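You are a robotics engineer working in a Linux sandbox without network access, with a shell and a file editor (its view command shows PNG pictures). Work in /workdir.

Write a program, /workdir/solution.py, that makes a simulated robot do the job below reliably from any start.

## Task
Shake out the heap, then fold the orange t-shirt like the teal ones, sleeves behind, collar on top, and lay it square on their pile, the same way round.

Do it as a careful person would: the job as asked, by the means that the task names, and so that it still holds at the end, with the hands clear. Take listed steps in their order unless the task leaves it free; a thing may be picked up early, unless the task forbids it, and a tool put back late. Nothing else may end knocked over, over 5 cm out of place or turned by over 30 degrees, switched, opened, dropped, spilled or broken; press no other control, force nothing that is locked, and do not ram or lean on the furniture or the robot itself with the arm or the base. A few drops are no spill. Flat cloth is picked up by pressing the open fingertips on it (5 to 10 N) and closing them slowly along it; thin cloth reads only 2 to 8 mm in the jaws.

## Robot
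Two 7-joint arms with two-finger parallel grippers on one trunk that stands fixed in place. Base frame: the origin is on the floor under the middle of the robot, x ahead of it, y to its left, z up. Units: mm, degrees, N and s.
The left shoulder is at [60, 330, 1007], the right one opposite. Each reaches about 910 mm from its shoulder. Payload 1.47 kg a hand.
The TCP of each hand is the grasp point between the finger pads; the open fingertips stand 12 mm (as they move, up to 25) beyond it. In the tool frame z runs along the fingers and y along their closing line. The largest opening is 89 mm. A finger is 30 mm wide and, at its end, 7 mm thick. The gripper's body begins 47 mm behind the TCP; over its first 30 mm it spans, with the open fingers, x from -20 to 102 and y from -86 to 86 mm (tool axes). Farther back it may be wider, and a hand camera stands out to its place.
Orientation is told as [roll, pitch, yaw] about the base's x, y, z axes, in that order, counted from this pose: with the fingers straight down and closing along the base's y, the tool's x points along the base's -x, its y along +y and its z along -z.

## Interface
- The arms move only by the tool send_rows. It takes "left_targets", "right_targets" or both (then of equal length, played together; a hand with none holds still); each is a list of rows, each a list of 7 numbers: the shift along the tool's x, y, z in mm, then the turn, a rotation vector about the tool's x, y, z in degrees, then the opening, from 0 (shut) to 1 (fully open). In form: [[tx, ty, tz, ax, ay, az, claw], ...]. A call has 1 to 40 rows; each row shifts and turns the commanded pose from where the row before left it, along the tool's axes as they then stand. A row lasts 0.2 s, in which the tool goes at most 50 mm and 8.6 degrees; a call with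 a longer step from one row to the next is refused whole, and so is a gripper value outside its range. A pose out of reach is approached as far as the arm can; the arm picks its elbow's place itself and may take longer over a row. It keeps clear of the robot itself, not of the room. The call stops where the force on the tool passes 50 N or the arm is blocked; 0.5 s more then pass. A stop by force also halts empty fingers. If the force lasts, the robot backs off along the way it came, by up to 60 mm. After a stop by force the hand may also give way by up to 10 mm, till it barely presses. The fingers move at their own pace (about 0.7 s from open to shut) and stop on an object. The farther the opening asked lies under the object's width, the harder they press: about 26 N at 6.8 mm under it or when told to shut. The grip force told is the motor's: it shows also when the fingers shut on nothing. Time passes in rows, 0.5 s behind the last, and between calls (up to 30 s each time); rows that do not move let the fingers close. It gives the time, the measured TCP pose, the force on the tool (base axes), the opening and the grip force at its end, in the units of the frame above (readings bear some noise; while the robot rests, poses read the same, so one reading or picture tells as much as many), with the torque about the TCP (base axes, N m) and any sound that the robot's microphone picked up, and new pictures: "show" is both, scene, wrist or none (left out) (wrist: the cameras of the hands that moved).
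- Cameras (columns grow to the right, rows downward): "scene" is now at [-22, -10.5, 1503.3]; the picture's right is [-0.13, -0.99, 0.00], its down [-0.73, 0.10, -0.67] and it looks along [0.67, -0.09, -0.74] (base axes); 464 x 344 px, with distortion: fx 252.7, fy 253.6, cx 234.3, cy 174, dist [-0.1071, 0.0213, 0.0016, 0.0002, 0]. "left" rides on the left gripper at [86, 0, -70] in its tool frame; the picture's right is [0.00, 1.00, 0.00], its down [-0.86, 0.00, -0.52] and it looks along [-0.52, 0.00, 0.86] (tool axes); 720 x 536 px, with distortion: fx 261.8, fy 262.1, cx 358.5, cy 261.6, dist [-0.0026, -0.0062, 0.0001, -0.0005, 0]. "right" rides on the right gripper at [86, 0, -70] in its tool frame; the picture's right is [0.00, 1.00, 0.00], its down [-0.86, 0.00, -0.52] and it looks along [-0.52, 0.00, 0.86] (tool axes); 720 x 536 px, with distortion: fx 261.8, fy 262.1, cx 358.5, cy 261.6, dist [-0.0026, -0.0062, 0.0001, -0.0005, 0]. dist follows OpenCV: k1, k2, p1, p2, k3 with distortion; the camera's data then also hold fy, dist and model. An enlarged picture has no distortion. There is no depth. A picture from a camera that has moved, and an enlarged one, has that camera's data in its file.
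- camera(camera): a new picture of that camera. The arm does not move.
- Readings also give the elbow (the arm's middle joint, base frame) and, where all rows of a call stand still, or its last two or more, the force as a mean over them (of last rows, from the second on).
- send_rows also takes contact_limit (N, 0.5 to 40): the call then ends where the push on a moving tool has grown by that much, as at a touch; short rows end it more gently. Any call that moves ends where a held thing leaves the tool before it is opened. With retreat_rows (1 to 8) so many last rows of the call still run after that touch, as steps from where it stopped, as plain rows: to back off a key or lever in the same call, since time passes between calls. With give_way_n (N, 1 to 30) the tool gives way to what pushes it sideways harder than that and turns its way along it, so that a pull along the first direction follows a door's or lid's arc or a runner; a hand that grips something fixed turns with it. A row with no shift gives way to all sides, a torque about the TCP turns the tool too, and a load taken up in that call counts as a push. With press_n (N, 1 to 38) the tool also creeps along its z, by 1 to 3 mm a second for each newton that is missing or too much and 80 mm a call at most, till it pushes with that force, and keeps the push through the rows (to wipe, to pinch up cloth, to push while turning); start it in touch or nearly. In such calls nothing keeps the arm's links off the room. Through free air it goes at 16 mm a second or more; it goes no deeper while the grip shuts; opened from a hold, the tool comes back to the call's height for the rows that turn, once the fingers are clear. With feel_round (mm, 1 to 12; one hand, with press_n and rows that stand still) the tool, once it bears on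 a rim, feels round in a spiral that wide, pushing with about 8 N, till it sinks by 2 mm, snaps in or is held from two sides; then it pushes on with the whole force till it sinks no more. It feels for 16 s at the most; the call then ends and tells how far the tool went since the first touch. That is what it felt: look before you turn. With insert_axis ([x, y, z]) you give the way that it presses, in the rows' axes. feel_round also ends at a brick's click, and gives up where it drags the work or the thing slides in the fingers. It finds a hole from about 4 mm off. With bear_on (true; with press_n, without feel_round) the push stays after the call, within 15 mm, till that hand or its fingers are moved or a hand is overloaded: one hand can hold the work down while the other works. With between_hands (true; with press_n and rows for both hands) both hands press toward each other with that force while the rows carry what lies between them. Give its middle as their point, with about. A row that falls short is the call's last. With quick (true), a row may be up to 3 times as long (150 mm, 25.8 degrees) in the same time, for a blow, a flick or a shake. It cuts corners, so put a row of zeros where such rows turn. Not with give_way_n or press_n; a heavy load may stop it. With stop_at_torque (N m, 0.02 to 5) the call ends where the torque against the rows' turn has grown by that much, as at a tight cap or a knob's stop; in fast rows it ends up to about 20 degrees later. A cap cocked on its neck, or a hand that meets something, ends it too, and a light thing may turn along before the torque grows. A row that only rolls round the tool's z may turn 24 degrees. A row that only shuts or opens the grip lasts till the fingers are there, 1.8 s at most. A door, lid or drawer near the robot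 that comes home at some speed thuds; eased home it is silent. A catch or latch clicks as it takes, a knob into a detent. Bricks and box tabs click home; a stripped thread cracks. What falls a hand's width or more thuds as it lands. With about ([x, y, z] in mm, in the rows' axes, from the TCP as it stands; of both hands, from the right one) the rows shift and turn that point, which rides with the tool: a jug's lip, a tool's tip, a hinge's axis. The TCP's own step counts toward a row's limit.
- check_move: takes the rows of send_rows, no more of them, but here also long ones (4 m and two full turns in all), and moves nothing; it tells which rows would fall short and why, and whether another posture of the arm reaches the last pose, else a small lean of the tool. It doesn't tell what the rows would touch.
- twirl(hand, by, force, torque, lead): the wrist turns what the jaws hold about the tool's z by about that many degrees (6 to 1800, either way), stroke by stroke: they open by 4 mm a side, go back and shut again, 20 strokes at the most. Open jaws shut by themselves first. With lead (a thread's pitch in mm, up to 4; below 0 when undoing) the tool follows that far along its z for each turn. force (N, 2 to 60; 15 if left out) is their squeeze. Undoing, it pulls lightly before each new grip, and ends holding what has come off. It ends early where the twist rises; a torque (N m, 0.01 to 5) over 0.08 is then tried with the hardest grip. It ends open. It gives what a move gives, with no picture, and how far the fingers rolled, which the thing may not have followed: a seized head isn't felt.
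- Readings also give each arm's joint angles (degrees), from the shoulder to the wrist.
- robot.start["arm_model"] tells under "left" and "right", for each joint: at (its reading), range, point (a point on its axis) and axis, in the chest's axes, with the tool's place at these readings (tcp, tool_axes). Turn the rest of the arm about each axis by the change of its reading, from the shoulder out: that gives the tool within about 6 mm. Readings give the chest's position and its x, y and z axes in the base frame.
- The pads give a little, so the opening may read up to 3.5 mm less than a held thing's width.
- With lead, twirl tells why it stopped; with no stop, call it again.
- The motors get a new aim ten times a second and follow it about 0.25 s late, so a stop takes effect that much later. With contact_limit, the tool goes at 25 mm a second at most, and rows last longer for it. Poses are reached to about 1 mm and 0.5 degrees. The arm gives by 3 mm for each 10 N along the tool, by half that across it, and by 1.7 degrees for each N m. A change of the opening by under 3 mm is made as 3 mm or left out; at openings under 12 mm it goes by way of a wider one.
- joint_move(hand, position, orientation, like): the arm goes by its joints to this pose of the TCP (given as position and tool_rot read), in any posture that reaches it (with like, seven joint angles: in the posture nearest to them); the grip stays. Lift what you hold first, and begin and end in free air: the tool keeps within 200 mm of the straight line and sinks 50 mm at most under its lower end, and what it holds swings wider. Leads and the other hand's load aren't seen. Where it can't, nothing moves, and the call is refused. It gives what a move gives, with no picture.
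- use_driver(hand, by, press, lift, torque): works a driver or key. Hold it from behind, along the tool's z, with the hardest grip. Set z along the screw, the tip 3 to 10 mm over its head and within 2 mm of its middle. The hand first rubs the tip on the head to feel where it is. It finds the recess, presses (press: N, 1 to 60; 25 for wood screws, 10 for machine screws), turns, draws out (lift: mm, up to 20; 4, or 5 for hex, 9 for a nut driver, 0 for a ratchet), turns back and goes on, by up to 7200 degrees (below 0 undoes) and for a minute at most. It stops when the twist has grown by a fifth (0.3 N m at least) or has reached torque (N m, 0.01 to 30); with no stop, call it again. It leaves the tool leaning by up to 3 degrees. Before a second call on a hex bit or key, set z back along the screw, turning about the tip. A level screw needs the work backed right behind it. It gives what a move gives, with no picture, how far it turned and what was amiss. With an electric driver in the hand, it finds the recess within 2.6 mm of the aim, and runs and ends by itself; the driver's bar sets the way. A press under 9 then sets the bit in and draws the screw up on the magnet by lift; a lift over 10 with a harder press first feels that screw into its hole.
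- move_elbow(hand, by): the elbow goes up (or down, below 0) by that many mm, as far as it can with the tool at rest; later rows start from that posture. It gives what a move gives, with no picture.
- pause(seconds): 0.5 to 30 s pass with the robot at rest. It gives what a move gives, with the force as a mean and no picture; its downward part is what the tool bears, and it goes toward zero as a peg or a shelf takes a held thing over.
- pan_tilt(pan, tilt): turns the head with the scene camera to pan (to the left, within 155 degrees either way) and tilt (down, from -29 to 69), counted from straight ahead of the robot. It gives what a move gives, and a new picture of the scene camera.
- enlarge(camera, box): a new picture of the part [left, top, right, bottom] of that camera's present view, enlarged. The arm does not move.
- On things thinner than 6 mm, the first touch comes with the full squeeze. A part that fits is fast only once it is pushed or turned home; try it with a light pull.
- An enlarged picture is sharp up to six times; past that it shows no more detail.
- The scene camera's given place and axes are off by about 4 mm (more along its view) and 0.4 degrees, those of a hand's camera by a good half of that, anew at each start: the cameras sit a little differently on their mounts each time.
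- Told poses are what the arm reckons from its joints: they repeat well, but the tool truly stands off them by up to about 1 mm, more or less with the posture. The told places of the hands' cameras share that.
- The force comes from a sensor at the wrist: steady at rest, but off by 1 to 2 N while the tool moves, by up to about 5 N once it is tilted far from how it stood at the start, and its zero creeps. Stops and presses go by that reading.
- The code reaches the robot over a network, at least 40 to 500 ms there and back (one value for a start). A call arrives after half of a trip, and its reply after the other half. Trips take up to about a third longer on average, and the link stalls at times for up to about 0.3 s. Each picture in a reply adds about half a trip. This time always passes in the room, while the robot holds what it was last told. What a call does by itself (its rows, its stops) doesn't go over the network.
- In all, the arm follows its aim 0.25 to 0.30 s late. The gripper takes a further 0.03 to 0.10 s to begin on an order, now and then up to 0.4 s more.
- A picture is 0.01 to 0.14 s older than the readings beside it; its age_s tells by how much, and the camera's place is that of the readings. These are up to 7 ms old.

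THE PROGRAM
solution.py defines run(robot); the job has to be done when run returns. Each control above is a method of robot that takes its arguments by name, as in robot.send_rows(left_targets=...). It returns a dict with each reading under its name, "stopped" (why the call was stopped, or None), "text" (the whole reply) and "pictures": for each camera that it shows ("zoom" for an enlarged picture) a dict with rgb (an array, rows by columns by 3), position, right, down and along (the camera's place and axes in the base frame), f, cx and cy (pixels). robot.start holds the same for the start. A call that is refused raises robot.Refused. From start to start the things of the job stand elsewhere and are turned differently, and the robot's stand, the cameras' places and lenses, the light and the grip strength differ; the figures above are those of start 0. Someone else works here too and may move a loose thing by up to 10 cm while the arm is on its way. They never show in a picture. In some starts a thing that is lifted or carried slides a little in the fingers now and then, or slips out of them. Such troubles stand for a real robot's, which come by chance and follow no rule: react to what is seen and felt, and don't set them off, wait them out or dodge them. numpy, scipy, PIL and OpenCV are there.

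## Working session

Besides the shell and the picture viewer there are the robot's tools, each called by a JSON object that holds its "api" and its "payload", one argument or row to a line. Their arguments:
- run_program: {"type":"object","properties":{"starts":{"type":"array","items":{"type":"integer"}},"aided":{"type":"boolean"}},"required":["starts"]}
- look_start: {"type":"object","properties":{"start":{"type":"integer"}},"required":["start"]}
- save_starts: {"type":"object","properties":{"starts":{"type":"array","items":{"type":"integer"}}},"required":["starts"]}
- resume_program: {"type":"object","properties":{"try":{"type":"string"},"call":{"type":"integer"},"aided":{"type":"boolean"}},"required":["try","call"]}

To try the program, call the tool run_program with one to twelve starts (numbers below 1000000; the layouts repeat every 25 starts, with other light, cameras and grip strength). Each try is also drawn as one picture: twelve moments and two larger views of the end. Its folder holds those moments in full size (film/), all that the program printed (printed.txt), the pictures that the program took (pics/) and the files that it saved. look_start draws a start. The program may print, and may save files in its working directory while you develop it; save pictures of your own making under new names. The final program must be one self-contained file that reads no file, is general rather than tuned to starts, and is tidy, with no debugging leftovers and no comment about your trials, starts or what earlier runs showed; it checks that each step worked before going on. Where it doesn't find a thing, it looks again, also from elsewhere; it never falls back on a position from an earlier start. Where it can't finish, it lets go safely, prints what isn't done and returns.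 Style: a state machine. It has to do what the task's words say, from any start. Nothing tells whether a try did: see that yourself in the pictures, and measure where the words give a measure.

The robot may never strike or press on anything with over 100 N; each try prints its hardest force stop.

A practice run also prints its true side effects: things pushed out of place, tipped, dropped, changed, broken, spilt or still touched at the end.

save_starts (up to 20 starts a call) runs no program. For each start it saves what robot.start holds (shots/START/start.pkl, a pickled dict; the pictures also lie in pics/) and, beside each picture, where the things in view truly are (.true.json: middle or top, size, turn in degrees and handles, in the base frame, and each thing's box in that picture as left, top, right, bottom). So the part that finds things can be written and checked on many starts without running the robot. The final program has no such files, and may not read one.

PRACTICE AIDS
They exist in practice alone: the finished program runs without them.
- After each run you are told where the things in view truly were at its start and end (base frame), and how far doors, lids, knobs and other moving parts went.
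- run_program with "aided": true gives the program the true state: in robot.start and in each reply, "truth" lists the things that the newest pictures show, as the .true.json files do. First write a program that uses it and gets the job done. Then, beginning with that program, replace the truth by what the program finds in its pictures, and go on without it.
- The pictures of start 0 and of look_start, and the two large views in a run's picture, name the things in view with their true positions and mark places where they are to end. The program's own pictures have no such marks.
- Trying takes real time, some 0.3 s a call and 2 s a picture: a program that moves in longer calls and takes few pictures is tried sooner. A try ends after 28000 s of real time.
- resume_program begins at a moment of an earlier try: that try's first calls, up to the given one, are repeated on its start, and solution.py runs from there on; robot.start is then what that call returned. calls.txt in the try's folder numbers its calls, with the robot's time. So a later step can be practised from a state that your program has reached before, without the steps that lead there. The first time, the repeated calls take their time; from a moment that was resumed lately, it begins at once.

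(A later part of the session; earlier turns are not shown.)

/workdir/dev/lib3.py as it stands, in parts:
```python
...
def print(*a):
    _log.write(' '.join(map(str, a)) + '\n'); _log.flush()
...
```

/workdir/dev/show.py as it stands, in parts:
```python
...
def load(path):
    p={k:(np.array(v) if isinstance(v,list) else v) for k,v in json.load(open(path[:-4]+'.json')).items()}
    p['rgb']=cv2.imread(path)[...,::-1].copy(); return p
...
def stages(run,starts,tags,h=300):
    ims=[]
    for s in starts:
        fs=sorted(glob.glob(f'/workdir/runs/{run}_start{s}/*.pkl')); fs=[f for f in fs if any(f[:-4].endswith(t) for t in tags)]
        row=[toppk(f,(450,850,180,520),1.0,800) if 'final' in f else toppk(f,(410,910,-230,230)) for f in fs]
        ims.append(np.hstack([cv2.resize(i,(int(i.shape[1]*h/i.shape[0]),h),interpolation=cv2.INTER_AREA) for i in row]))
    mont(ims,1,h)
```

```bash
cd /workdir; cat dev/e5.py; cat dev/fs.py; cat dev/show.py; cat dev/mock.py
```

```text
def pass1(b):
    def tips():
        oc = np.array(b.truth['own_corners'])[2:, :2]; return oc[np.argsort(oc[:, 1])]
    b.pinch(dict(right=contact('right', tips()[0], 0, .5)), hover=130, via=[dict(left=P((540, 240), 920, claw=.5))])
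    b.go(dict(right=moved(b.now('right'), dz=25)), dict(right=P((660, -165), 770)), show='scene')
    b.pinch(dict(left=contact('left', tips()[1], 0, .5)), hover=130)
    b.go(dict(left=moved(b.now('left'), dz=35)), both(640, 150, 950), both(640, 170, 1080))
    w = stretch(b, 260); shake(b, 640, w, 1080)
    lay(b, w, 770, 490, 290, yc=15)
def hempass(b, v, faceup, V):
    sc, o, d, W = find_hem(v); print('hem', sc, o, d, W)
    spin = V['hspin'] if faceup else 0
    Ps = {}; drift = {}
    for h, sg in (('left', 1), ('right', -1)):
        n = perp(d) * np.sign(perp(d)[1]) * sg
        u = np.nanmedian(ends(v, v.shirt, o, d, np.arange(120, 141.) * np.sign(n @ perp(d)))[0])
        if spin: Ps[h] = contact(h, o + d * (u + 12) + n * (W / 2 - 18), -sg * 90, .35); drift[h] = d * 15
        else: Ps[h] = contact(h, o + d * (u + 17) + n * (W / 2 - 13), 0, .35); drift[h] = -n * 15
    b.pinch(Ps, drift=drift, hover=100)
    sp = -90 if spin else 0
    b.go({h: moved(b.now(h), dz=40) for h in HANDS}, both(660, 122, 1000, spin=sp), both(620, 118, 1200, spin=sp))
    w = stretch(b, 170); shake(b, 620, w, 1200, spin=sp)
    if faceup: lay(b, w, 870, 475, 420, spin=sp, lean_end=V['hlean'], sweep=15)
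    else: lay(b, w, 480, 845, 420)
def flap(b, v, o, d, sg, u, op, V, tag):
    """fold the edge at u on side sg (of perp d) in"""
    n = perp(d) * sg; h = 'left' if n[1] > 0 else 'right'
    lo, hi = sides(v, v.shirt, o, d, np.arange(u - 12, u + 13.)); e = np.nanmax(hi if sg > 0 else -lo)
    gap = 89 * op; fold = 91
    spin = bearing(d * np.sign(d[0]))
    p = contact(h, o + d * u + n * (e + 3 - gap / 2), spin, op)
    b.pinch({h: p}, drift={h: -n * gap / 2}, show='wrist')
    r = e + 3 - gap - fold; q = b.now(h); rot = V['rot']
    legs = []
    for a in (40, 90, 135, 180):
        k = moved(q, -n * (r * (1 - np.cos(np.radians(a))) - V['short'] * a / 180), np.sin(np.radians(a)) * r * 0.85 + 12 * min(1, a / 90))
        k[3:5] += n * rot * a / 180
        legs.append({h: k, 'step': 18})
    legs[-1][h][2] = ZT + 8 + low(moved(legs[-1][h], claw=.3))
    print('flap', tag, e, r)
    b.go(*legs, show='wrist'); b.log('carried', [h])
    b.release([h], sweep={h: -n * V['sweep']})
    if h == 'left': b.go({h: moved(b.now(h), (0, 170), 60)})
    else: b.go({h: P((530, -300), 930, claw=.3)})
def half(b, v, o, d, V):
    us = np.arange(30, 380, 10.); lo, hi = sides(v, v.shirt, o, d, us); print('strip', lo, hi)
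    u1 = np.nanmax(ends(v, v.shirt, o, d, np.arange(-70, 71, 5.))[1]); u0 = np.nanmedian(ends(v, v.shirt, o, d, np.arange(-70, 71, 5.))[0])
    hemfar = d[0] < 0
    by_hem = (V['half'] == 'far') == hemfar
    fwd = d if by_hem else -d
    Ps = {}; drift = {}; op = V['hop']; gap = 89 * op
    for sg in (1, -1):
        n = perp(d) * sg; h = 'left' if n[1] > 0 else 'right'; s2 = 1 if h == 'left' else -1
        uu = u0 + 22 if by_hem else u1 - 48
        l, r = sides(v, v.shirt, o, d, np.arange(uu - 10, uu + 11.)); e = min(105, np.nanmedian(r if sg > 0 else -l))
        base = bearing(d * np.sign(d[0]))
        if V['hx']:
            ue = ends(v, v.shirt, o, d, sg * np.arange(e - 30, e - 10))[0 if by_hem else 1]; ue = np.nanmedian(ue); ue = np.clip(ue, *sorted([(455 - o[0]) / d[0], (2000 - o[0]) / d[0]]))
            Ps[h] = contact(h, o + d * ue + fwd * (gap / 2 - 3) + n * (e - 24), base + s2 * 90, op, lean=-n * 12); drift[h] = fwd * gap / 2
            uh = ue + (gap - 3) * (1 if by_hem else -1)
        else:
            Ps[h] = contact(h, o + d * uu + n * (e + 3 - gap / 2), base, op, lean=-n * 8); drift[h] = -n * gap / 2; uh = uu
    b.pinch(Ps, drift=drift, show='wrist', via=[{h: moved(p, (0, 60 * (1 if h == 'left' else -1)), 100) for h, p in Ps.items()}])
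    uf = (u0 + u1 - 20) / 2
    r = abs(uh - uf); Q = {h: b.now(h) for h in HANDS}; legs = []
    for a in (25, 55, 90, 125, 155, 180):
        leg = {'step': 30}
        for h, q in Q.items():
            k = moved(q, fwd * (r * (1 - np.cos(np.radians(a))) - 12 * a / 180), np.sin(np.radians(a)) * r * 0.8 + 18 * min(1, a / 90))
            k[3] = 0 if fwd[0] > 0 else q[3] + (55 - q[3]) * a / 180
            k = reachable(h, k, np.array([1., 0]), 625)
            if a == 180: k[2] = ZT + 16 + low(moved(k, claw=.35))
            leg[h] = k
        legs.append(leg)
    b.go(*legs, show='both'); b.log('halved')
    b.release(HANDS, op=.35, sweep={h: fwd * 18 for h in HANDS})
    b.go({h: moved(b.now(h), (-40, 70 * (1 if h == 'left' else -1)), 50) for h in HANDS})
    return fwd, by_hem
def transfer(b, v, fwd, by_hem, V):
    c = points(v.shirt).mean(0); lo, hi = sides(v, v.shirt, c, fwd, np.arange(-70, 70, 5.))
    sl, off = np.polyfit(np.arange(-70, 70, 5.), (lo + hi) / 2, 1); c = c + off * perp(fwd); fwd = unit(bearing(fwd) + np.degrees(sl))
    e0, e1 = ends(v, v.shirt, c, fwd, np.arange(-60, 61, 5.)); L = np.nanmax(e1) - np.nanmedian(e0); edge = c + fwd * np.nanmedian(e0)
    print('package', c, fwd, L, np.median(hi - lo))
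    op = V['top']; gap = 89 * op; near = fwd[0] > 0; lean = V['tlean'] if near else 5
    flip = near == by_hem
    spin = bearing(fwd * np.sign(fwd[0])) + (90 if flip else -90)
    cl = np.cos(np.radians(lean))
    p = P(edge + fwd * (gap / 2 * cl - 8), 0, fwd * lean, spin, op); p[2] = ZT + low(p) - (3 if op > .6 else 0)
    p = reachable('left', p, unit(-90)); print('tpose', p)
    b.go(dict(left=moved(p, -fwd * 10, 70)), dict(left=moved(p, -fwd * 10, 15)), dict(left=moved(p, -fwd * 10, 4), n=3), show='wrist'); b.log('tdown', ['left'])
    p1 = moved(p, fwd * V['push'], 1)
    p2 = moved(p1, fwd * 4, claw=0.25); p2[2] = ZT + low(p2) + 2
    b.go(dict(left=p1, step=8), dict(left=p2, n=7), dict(left=moved(p2, claw=0)), show='both'); b.log('tshut', ['left'])
    q = b.now('left')
    up = P(edge + fwd * L * 0.75, ZT + L + 5, (0, 0), spin); 
    mid = (q + up) / 2; mid[2] += 35
    b.go(dict(left=mid, step=30), dict(left=up, step=30), dict(left=moved(up, dz=70)), show='both'); b.log('thang', ['left'])
    b.keep('hang', dict(zoom=b.r.enlarge(camera='scene', box=[130, 70, 330, 220])['pictures']['zoom']))
    pc = np.array(b.pile['centre'][:2]); pd = unit(b.pile['yaw'] + 90); spin = bearing(pd) - 90
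    hold = 22
    far = pc + pd * 114; nearp = pc - pd * (114 - hold); ZP = 782
    b.go(dict(left=P(far + pd * 15, ZP + L + 20, (10, 0), spin), step=35), show='scene'); b.log('tover', ['left'])
    le = V['plean']
    legs = [dict(left=P(far + pd * 5, ZP + L - hold - 5, pd * 10, spin), step=15)]
    for f in (.33, .66, .9): legs.append(dict(left=P(far + f * (nearp - far), ZP + 20 + (L - hold - 25) * np.sqrt(1 - f) * (1 - f) ** .3, pd * (10 + f * (le - 10)), spin), step=22))
    legs.append(dict(left=P(nearp, ZP + 16, pd * le, spin), step=10))
    b.go(*legs, show='both'); b.log('tlaid', ['left'])
    q = b.now('left'); b.go(dict(left=moved(q, dz=6, claw=.4), n=4), dict(left=moved(q, -pd * 50, 12, .4), step=12), dict(left=moved(q, -pd * 50, 110, .4)), show='both')
    b.look('final', 800, at=(pc[0] - 40, pc[1], 1020))
BASE = dict(hspin=0, hlean=45, order='sh', op=.3, uh=25, rot=0, short=6, sweep=20, half='near', hx=1, hop=.4, top=.6, tlean=35, push=20, plean=50)
VARS = {0: {}, 5: dict(order='hs', half='far', hx=0, op=.4), 7: dict(rot=25, hx=0, uh=70, tlean=20, push=5), 8: dict(op=.4, sweep=0, short=0, half='far', hx=0, hop=.3, top=.7), 10: dict(op=.22, rot=25, sweep=30, tlean=45, push=30, top=.5), 12: dict(order='hs', uh=70, short=-5, hop=.3),
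        1: {}, 2: dict(hspin=1, hlean=25, order='hs', hx=0, op=.4), 3: dict(hlean=0, rot=25, uh=70, tlean=20, push=5), 4: dict(hspin=1, hlean=0, op=.4, sweep=0, short=0, half='far', hx=0), 6: dict(op=.22, rot=25, sweep=30, tlean=45, push=30, top=.5), 9: dict(hspin=1, hlean=40, order='hs', uh=70, short=-5, hop=.3)}
def run(robot):
    k = FS[round(robot.start['pictures']['scene']['f'], 1)]; V = {**BASE, **VARS[k]}; print(k, V)
    b = Bot(robot); faceup = b.truth['neck'][0] < 650
    b.ready(); pass1(b); v = b.look('pass1'); hempass(b, v, faceup, V); v = b.look('pass2')
    sc, o, d, W = find_hem(v); print('hem', sc, o, d, W)
    for sg in (1, -1):
        for w in V['order']: flap(b, v, o, d, sg, 325 if w == 's' else V['uh'], V['op'], V, w)
        v = b.look('side')
    fwd, by_hem = half(b, v, o, d, V); v = b.look('half', 755)
    transfer(b, v, fwd, by_hem, V)
FS = {252.7: 0, 240.6: 1, 230.5: 2, 271.9: 3, 272.6: 4, 234.8: 5, 258.4: 6, 230.8: 7, 221.4: 8, 227.7: 9, 272.3: 10, 233.6: 11, 246.6: 12, 268.2: 13, 253.7: 14, 213.9: 15, 226.3: 16, 225.2: 17, 262.1: 18, 237.0: 19, 260.7: 20, 264.6: 21, 228.0: 22, 263.3: 23, 228.9: 24}
import sys,glob,json,pickle; sys.path.insert(0,'/workdir/dev')
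from cam import *
def load(path):
    p={k:(np.array(v) if isinstance(v,list) else v) for k,v in json.load(open(path[:-4]+'.json')).items()}
    p['rgb']=cv2.imread(path)[...,::-1].copy(); return p
def mont(ims,cols,h=None,name='/tmp/m.png'):
    h=h or max(i.shape[0] for i in ims)
    ims=[cv2.resize(i,(int(i.shape[1]*h/i.shape[0]),h),interpolation=cv2.INTER_AREA if h<i.shape[0] else cv2.INTER_CUBIC) for i in ims]
    rows=[np.hstack(ims[i:i+cols]) for i in range(0,len(ims),cols)]
    w=max(r.shape[1] for r in rows)
    save(name,np.vstack([np.pad(r,((0,0),(0,w-r.shape[1]),(0,0))) for r in rows]))
def top(path,z=743,box=(400,950,-350,350),s=1.0):
    p=load(path) if isinstance(path,str) else path
    return grid(ortho(p,z,*box,s),*box,s)
def tag(im,t):
    im=im.copy(); cv2.putText(im,str(t),(5,im.shape[0]-8),0,0.6,(255,255,0),2); return im
def pk(path):
    d=pickle.load(open(path,'rb')); p=d['pictures']; return p.get('zoom') or p.get('left'), d.get('T')
def toppk(path,box=(400,950,-300,300),s=1.0,z=743):
    p,T=pk(path); im=ortho(p,z,*box,s)
    if T:
        for q,c in zip(T['own_corners']+[T['neck']],[(0,255,0)]*2+[(0,255,255)]*2+[(255,0,255)]):
            cv2.circle(im,(int((box[3]-q[1])/s),int((box[1]-q[0])/s)),3,c,-1)
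    for x in range(-(-box[0]//100)*100,box[1],100): cv2.putText(im,'-%d'%x,(0,int((box[1]-x)/s)+4),0,0.4,(255,255,255))
    for y in range(-(-box[2]//100)*100,box[3],100): cv2.putText(im,'|%d'%y,(int((box[3]-y)/s)-1,10),0,0.4,(255,255,255))
    return tag(im,path.split('/')[-2][4:]+' '+path.split('/')[-1][:-4]+(' %.2f'%T['lies_open'] if T else ''))
def stages(run,starts,tags,h=300):
    ims=[]
    for s in starts:
        fs=sorted(glob.glob(f'/workdir/runs/{run}_start{s}/*.pkl')); fs=[f for f in fs if any(f[:-4].endswith(t) for t in tags)]
        row=[toppk(f,(450,850,180,520),1.0,800) if 'final' in f else toppk(f,(410,910,-230,230)) for f in fs]
        ims.append(np.hstack([cv2.resize(i,(int(i.shape[1]*h/i.shape[0]),h),interpolation=cv2.INTER_AREA) for i in row]))
    mont(ims,1,h)
"""Dry run: integrates rows, checks limits and reach; pictures are canned."""
import pickle, sys, os, glob, numpy as np
from scipy.spatial.transform import Rotation as Rot
R0=np.diag([-1.,1,-1]); SH={'left':np.array([60.,330,1007]),'right':np.array([60.,-330,1007])}
class Mock:
    class Refused(Exception): pass
    def __init__(s,start,looks):
        s.start=pickle.load(open(f'/workdir/shots/{start}/start.pkl','rb')); s.looks=looks; s.k=-1; s.t=0; s.calls=0
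        import json; s.truth=json.load(open(f'/workdir/shots/{start}/pics/000_scene.true.json'))['things']+[dict(name='teal',centre=[640,355,771],yaw=-85)]
        s.start['truth']=s.truth
        s.p={h:np.array(s.start[h+'_position']) for h in SH}; s.R={h:R0.copy() for h in SH}; s.c={h:1 for h in SH}; s.F=0
    def reply(s,pics={},stopped=None):
        d=dict(s.start); d.update(clock=s.t,text='',pictures=pics,truth=s.truth,stopped=stopped); s.calls+=1
        for h in SH:
            d[h+'_position']=list(s.p[h]); d[h+'_tool_rot']=list(Rot.from_matrix(s.R[h]@R0).as_euler('xyz',degrees=True)); d[h+'_opening']=max(5,89*s.c[h]); d[h+'_ft_force']=[0,0,s.F]
        return d
    def send_rows(s,left_targets=None,right_targets=None,quick=False,show='none',contact_limit=None,press_n=None,**k):
        T={h:r for h,r in (('left',left_targets),('right',right_targets)) if r}
        n=len(next(iter(T.values()))); assert 1<=n<=40 and all(len(r)==n for r in T.values())
        st=None
        if contact_limit: n=(n+1)//2; st='the force on the tool changed by as much as was asked'
        for i in range(n):
            for h,r in T.items():
                w=np.array(r[i]); m=3 if quick else 1; assert np.isfinite(w).all()
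                assert np.linalg.norm(w[:3])<=50*m and np.linalg.norm(w[3:6])<=8.6*m and 0<=w[6]<=1,w
                s.p[h]=s.p[h]+s.R[h]@w[:3]; s.R[h]=s.R[h]@Rot.from_rotvec(w[3:6],degrees=True).as_matrix(); s.c[h]=w[6]
                z=s.R[h][:,2]; a=s.p[h]-247*z-SH[h]; sp=np.hypot(a@z,np.sqrt(a@a-(a@z)**2)-76)
                if sp>640: print('REACH call',s.calls,h,s.p[h].round(),round(sp))
                for c in [(102,86,-47),(102,-86,-47),(102,0,-47)]:
                    if (s.p[h]+s.R[h]@(np.array(c)*[1,.6,1]))[2]<745 and s.p[h][0]>440: print('BODY low',s.calls,h,s.p[h].round())
            if np.linalg.norm(s.p['left']-s.p['right'])<110: print('CLOSE',s.calls,s.p)
        s.t+=.2*n+.7; s.F=7 if press_n else 0
        return s.reply(s.start['pictures'],st)
    def joint_move(s,hand,position,orientation,like=None):
        s.p[hand]=np.array(position,float); s.R[hand]=Rot.from_euler('xyz',orientation,degrees=True).as_matrix()@R0; s.t+=4; return s.reply()
    def camera(s,camera):
        if camera!='left': return s.reply(s.start['pictures'])
        s.k=min(s.k+1,len(s.looks)-1); d=pickle.load(open(s.looks[s.k],'rb')); p=d['pictures']; s.cur=p
        return s.reply({camera:p.get('left',p['zoom'])})
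    def enlarge(s,camera,box): return s.reply({'zoom':s.cur['zoom'] if camera=='left' else s.start['pictures']['scene']})
    def pan_tilt(s,pan,tilt): return s.reply(s.start['pictures'])
    def pause(s,seconds): s.t+=seconds; return s.reply()
if __name__=='__main__':
    looks=[os.path.abspath(x) for x in sys.argv[2:]]; src=open('/workdir/solution.py').read()
    os.makedirs('/tmp/mock',exist_ok=True); os.chdir('/tmp/mock')
    for st in sys.argv[1].split(','):
        g={'__name__':'solution'}; exec(compile(src,'/workdir/solution.py','exec'),g); m=Mock(int(st),looks); g['run'](m); print(st,'ok t',round(m.t),'calls',m.calls)
```

```bash
cd /workdir; python3 -c "
import sys; sys.path.insert(0,'dev')
from show import *
stages('008',[2,4,6,9],['pass1','pass2','side','half','final'],h=300)
"; cp /tmp/m.png /tmp/m1.png; python3 -c "
import sys; sys.path.insert(0,'dev')
from show import *
stages('008',[0,5,7,10],['pass1','pass2','side','half','final'],h=300)
"
```

```text
(no output)
```

View /tmp/m1.png

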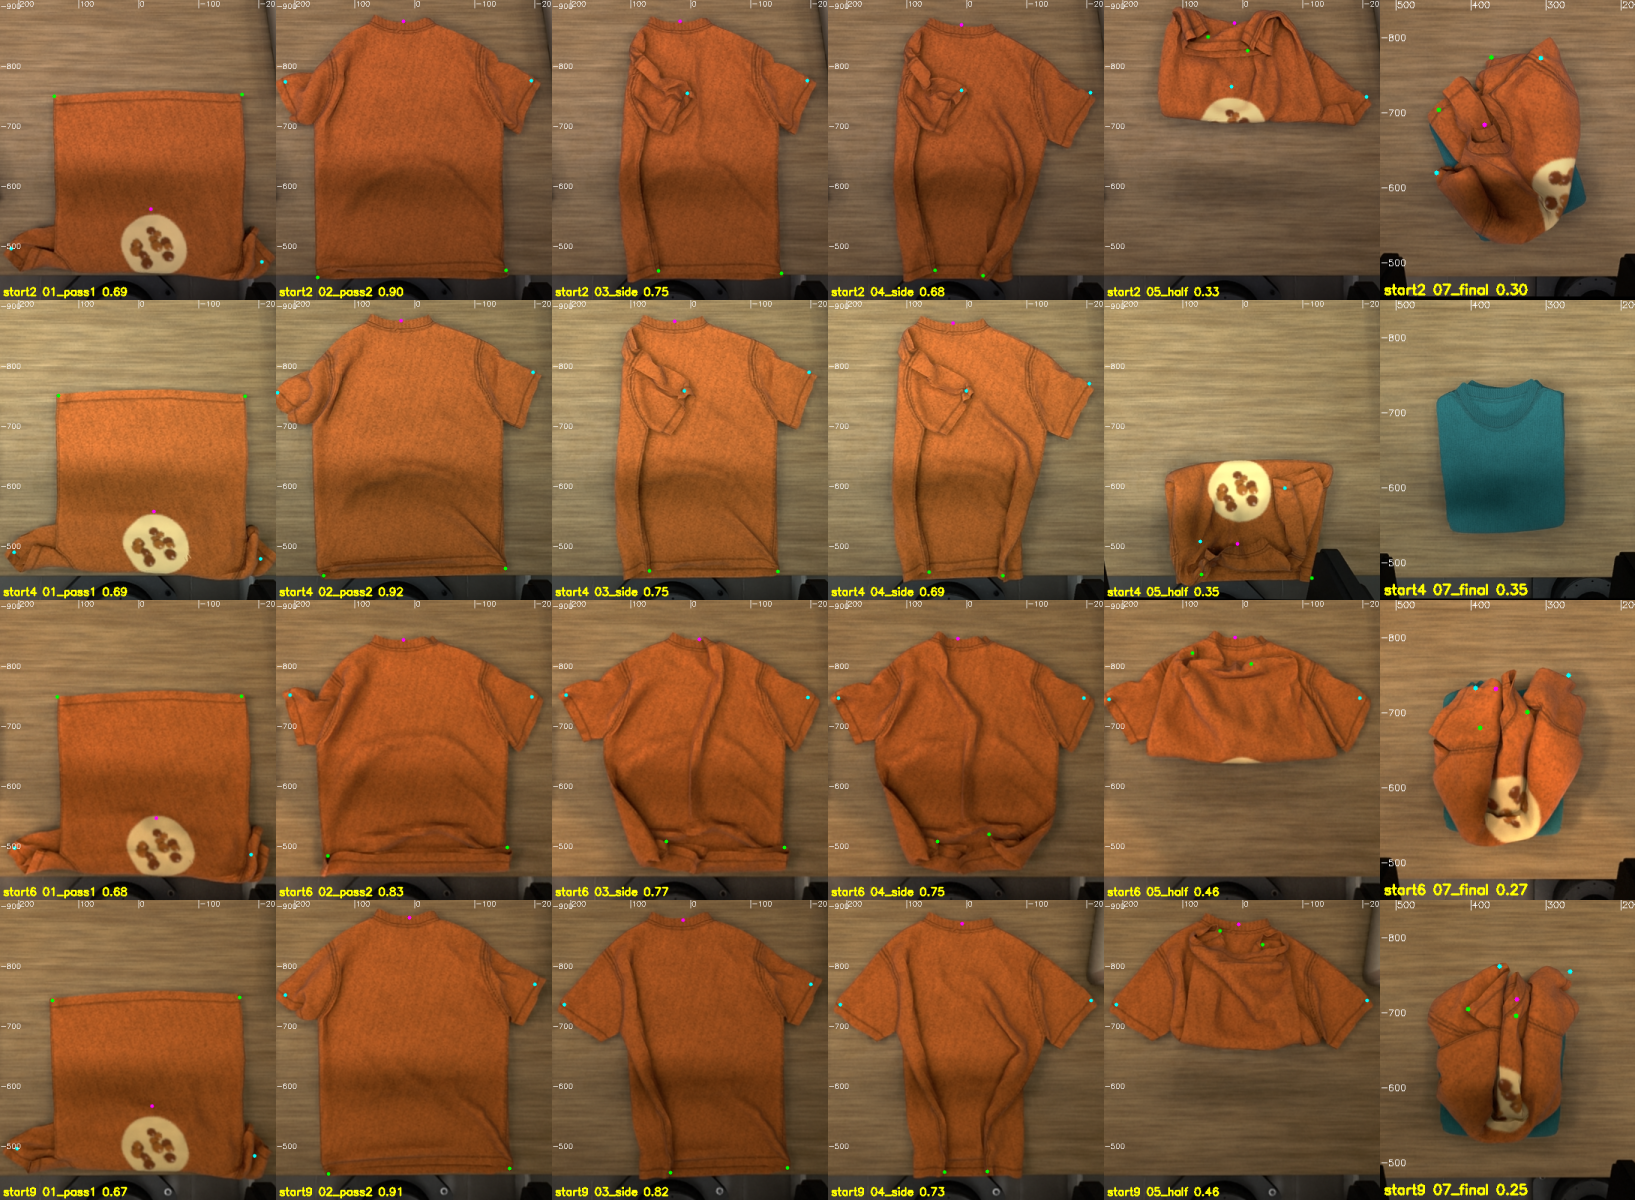

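View /tmp/m.png

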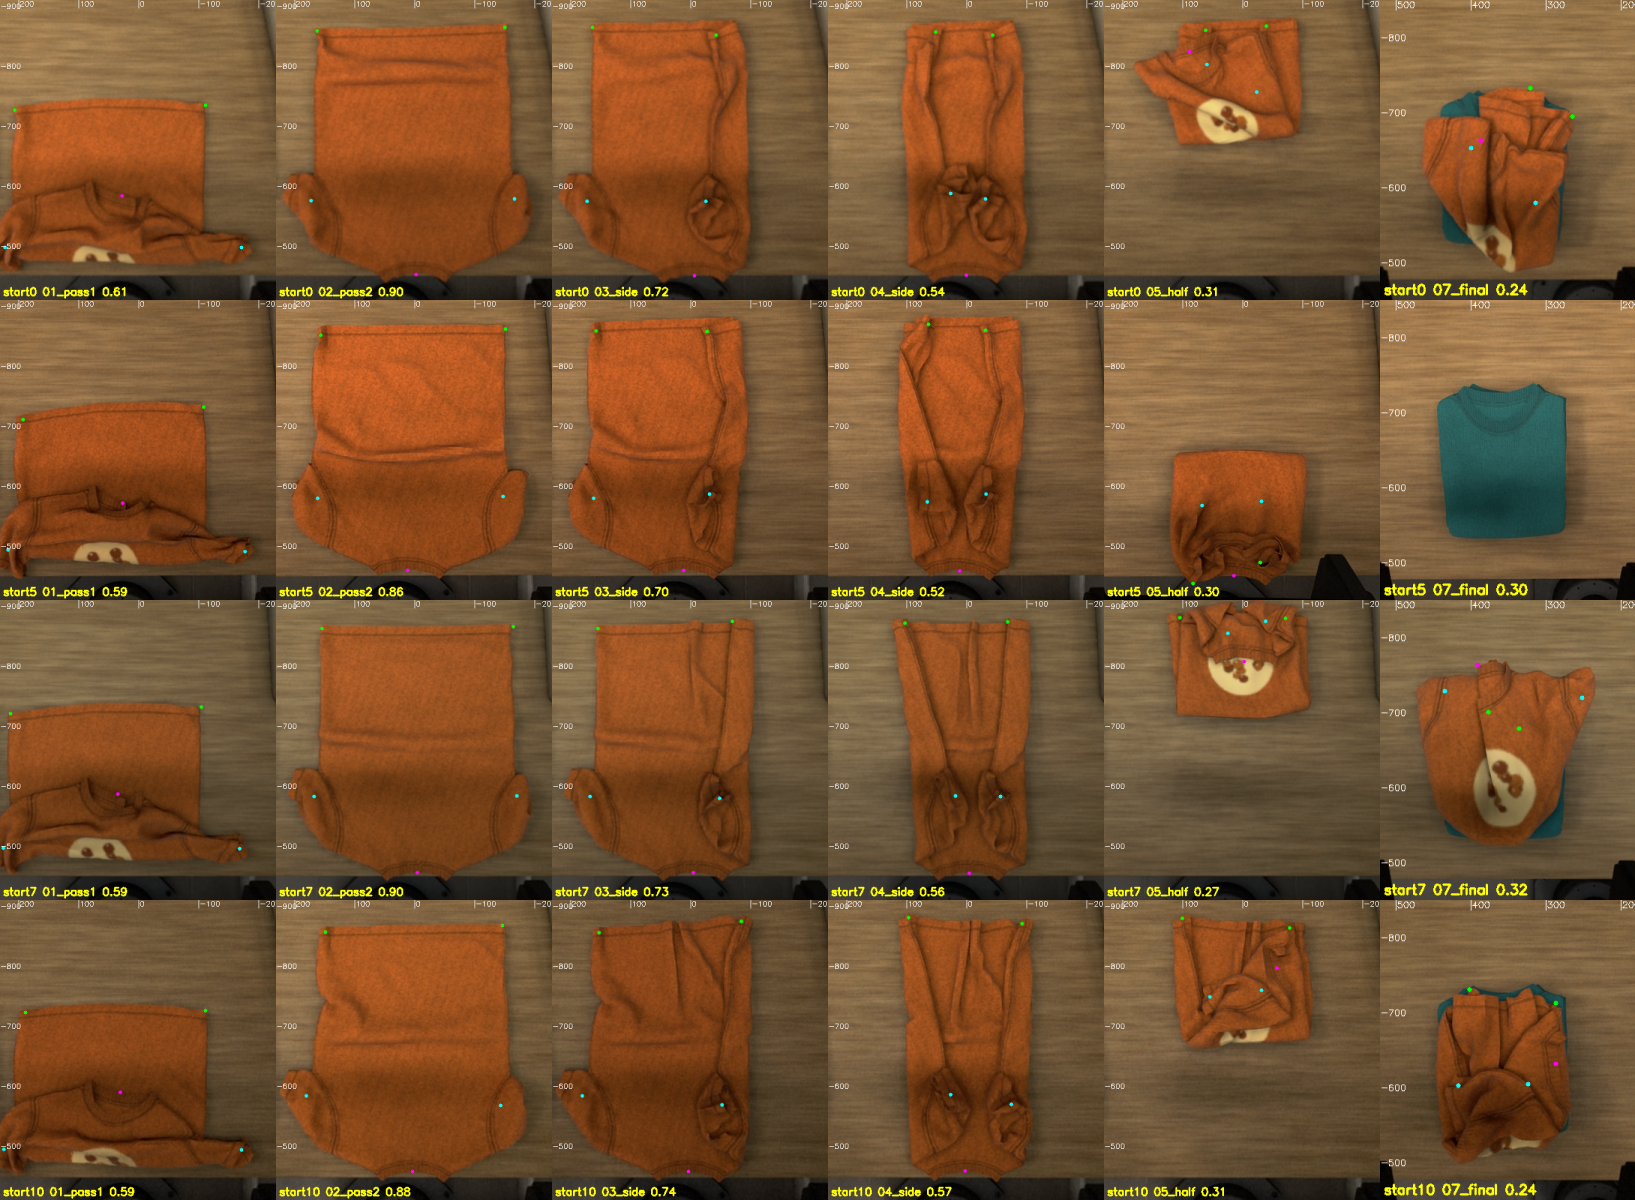

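View /workdir/start0/pics/000_scene.png

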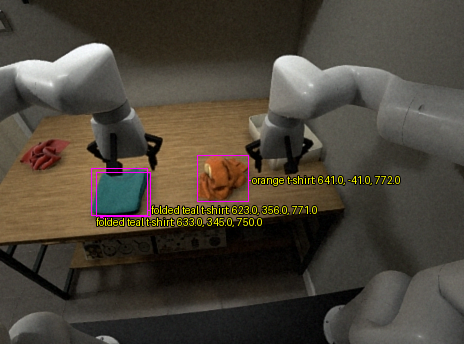

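```bash
cd /workdir; cat > /tmp/r.py <<'E'
import json,glob,numpy as np,pickle
def unit(d): return np.array([np.cos(np.radians(d)),np.sin(np.radians(d))])
for s in range(25):
    T={}
    for f in glob.glob(f'shots/{s}/pics/*.true.json'):
        for t in json.load(open(f))['things']: T[t['name']+str(t.get('centre'))]=t
    teal=sorted([t for t in T.values() if 'teal' in t['name']],key=lambda t:-t['centre'][2])
    if not teal: print(s,'none'); continue
    t=teal[0]; c=np.array(t['centre'][:2]); d=unit(t['yaw']+90); n=np.array([-d[1],d[0]])
    S=np.array([60,-330])
    print(s,c,t['yaw'],t['centre'][2],len(teal),'farR',np.linalg.norm(c+114*d-82*n-S).round(),'60',np.linalg.norm(c+60*d-82*n-S).round(),'nearR',np.linalg.norm(c-105*d-82*n-S).round(), [ (k['name'],k['centre']) for k in T.values() if 'bask' in k['name']])
st=pickle.load(open('shots/0/start.pkl','rb')); print(json.dumps(st['arm_model']['right'],indent=0).replace('\n',' '))
E
python3 /tmp/r.py; cat runs/008_start4/printed.txt | head -30; ls runs/008_start4 runs/008_start4/pics
```

```text
0 [623. 356.] -92.0 771.0 2 farR 902.0 60 864.0 nearR 759.0 []
1 none
2 [643. 349.] -69.0 771.0 2 farR 965.0 60 914.0 nearR 764.0 []
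3 none
4 none
5 [635. 356.] -88.0 771.0 2 farR 921.0 60 880.0 nearR 764.0 []
6 [639. 356.] -92.0 771.0 2 farR 914.0 60 876.0 nearR 769.0 []
7 [633. 353.] -91.0 771.0 2 farR 910.0 60 871.0 nearR 762.0 []
8 [605. 353.] -97.0 771.0 2 farR 875.0 60 841.0 nearR 750.0 []
9 [633. 357.] -92.0 771.0 2 farR 911.0 60 872.0 nearR 766.0 []
10 none
11 [645. 353.] -89.0 771.0 2 farR 924.0 60 883.0 nearR 769.0 []
12 [642. 356.] -87.0 771.0 2 farR 929.0 60 887.0 nearR 768.0 []
13 [655. 352.] -86.0 771.0 2 farR 938.0 60 895.0 nearR 773.0 []
14 none
15 [642. 355.] -87.0 771.0 2 farR 928.0 60 886.0 nearR 767.0 []
16 [642. 356.] -87.0 771.0 2 farR 929.0 60 887.0 nearR 768.0 []
17 none
18 none
19 none
20 [642. 355.] -87.0 771.0 2 farR 928.0 60 886.0 nearR 767.0 []
21 [642. 356.] -87.0 771.0 2 farR 929.0 60 887.0 nearR 768.0 []
22 [666. 352.] -80.0 771.0 2 farR 960.0 60 914.0 nearR 779.0 []
23 none
24 [634. 353.] -89.0 771.0 2 farR 916.0 60 875.0 nearR 762.0 []
{ "at": [ 42.86, -17.08, -18.13, 122.88, -5.46, 73.43, -152.93 ], "range": [ [ -175.0, 175.0 ], [ -116.0, 118.0 ], [ -175.0, 175.0 ], [ -3.0, 181.0 ], [ -175.0, 175.0 ], [ -95.0, 178.0 ], [ -175.0, 175.0 ] ], "point": [ [ 60.0, -330.0, 0.0 ], [ 60.0, -330.0, 0.0 ], [ -3.1, -388.5, 280.1 ], [ 43.0, -368.1, 294.7 ], [ 358.4, -215.4, 271.2 ], [ 358.4, -215.4, 271.2 ], [ 426.1, -180.8, 174.3 ] ], "axis": [ [ 0.0, 0.0, 1.0 ], [ -0.6802, 0.733, 0.0 ], [ -0.2153, -0.1997, 0.9559 ], [ -0.4284, 0.899, 0.0914 ], [ 0.8539, 0.4358, -0.2845 ], [ -0.4546, 0.8907, 0.0001 ], [ 0.0006, 0.0004, -1.0 ] ], "slides": [ false, false, false, false, false, false, false ], "tcp": [ 426.2, -180.8, 24.5 ], "tool_axes": [ [ -1.0, 0.0006, -0.0006 ], [ 0.0006, 1.0, 0.0004 ], [ 0.0006, 0.0004, -1.0 ] ] }
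runs/008_start4:
01_pass1.pkl
02_pass2.pkl
03_side.pkl
04_side.pkl
05_half.pkl
06_hang.pkl
07_final.pkl
calls.txt
film
film.png
log.txt
pics
printed.txt
solution.py

runs/008_start4/pics:
000_left.json
000_left.png
000_right.json
000_right.png
000_scene.json
000_scene.png
008_scene.json
008_scene.png
017_scene.json
017_scene.png
022_left.json
022_left.png
023_zoom.json
023_zoom.png
032_scene.json
032_scene.png
038_left.json
038_left.png
039_zoom.json
039_zoom.png
042_left.json
042_left.png
044_left.json
044_left.png
051_left.json
051_left.png
052_left.json
052_left.png
057_left.json
057_left.png
058_zoom.json
058_zoom.png
062_right.json
062_right.png
063_right.json
063_right.png
070_right.json
070_right.png
071_right.json
071_right.png
076_left.json
076_left.png
077_zoom.json
077_zoom.png
082_left.json
082_left.png
082_right.json
082_right.png
083_left.json
083_left.png
083_right.json
083_right.png
083_scene.json
083_scene.png
087_left.json
087_left.png
088_zoom.json
088_zoom.png
089_left.json
089_left.png
092_left.json
092_left.png
092_scene.json
092_scene.png
093_left.json
093_left.png
093_scene.json
093_scene.png
094_zoom.json
094_zoom.png
095_scene.json
095_scene.png
097_left.json
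097_left.png
097_scene.json
097_scene.png
098_left.json
098_left.png
098_scene.json
098_scene.png
100_left.json
100_left.png
101_zoom.json
101_zoom.png
```

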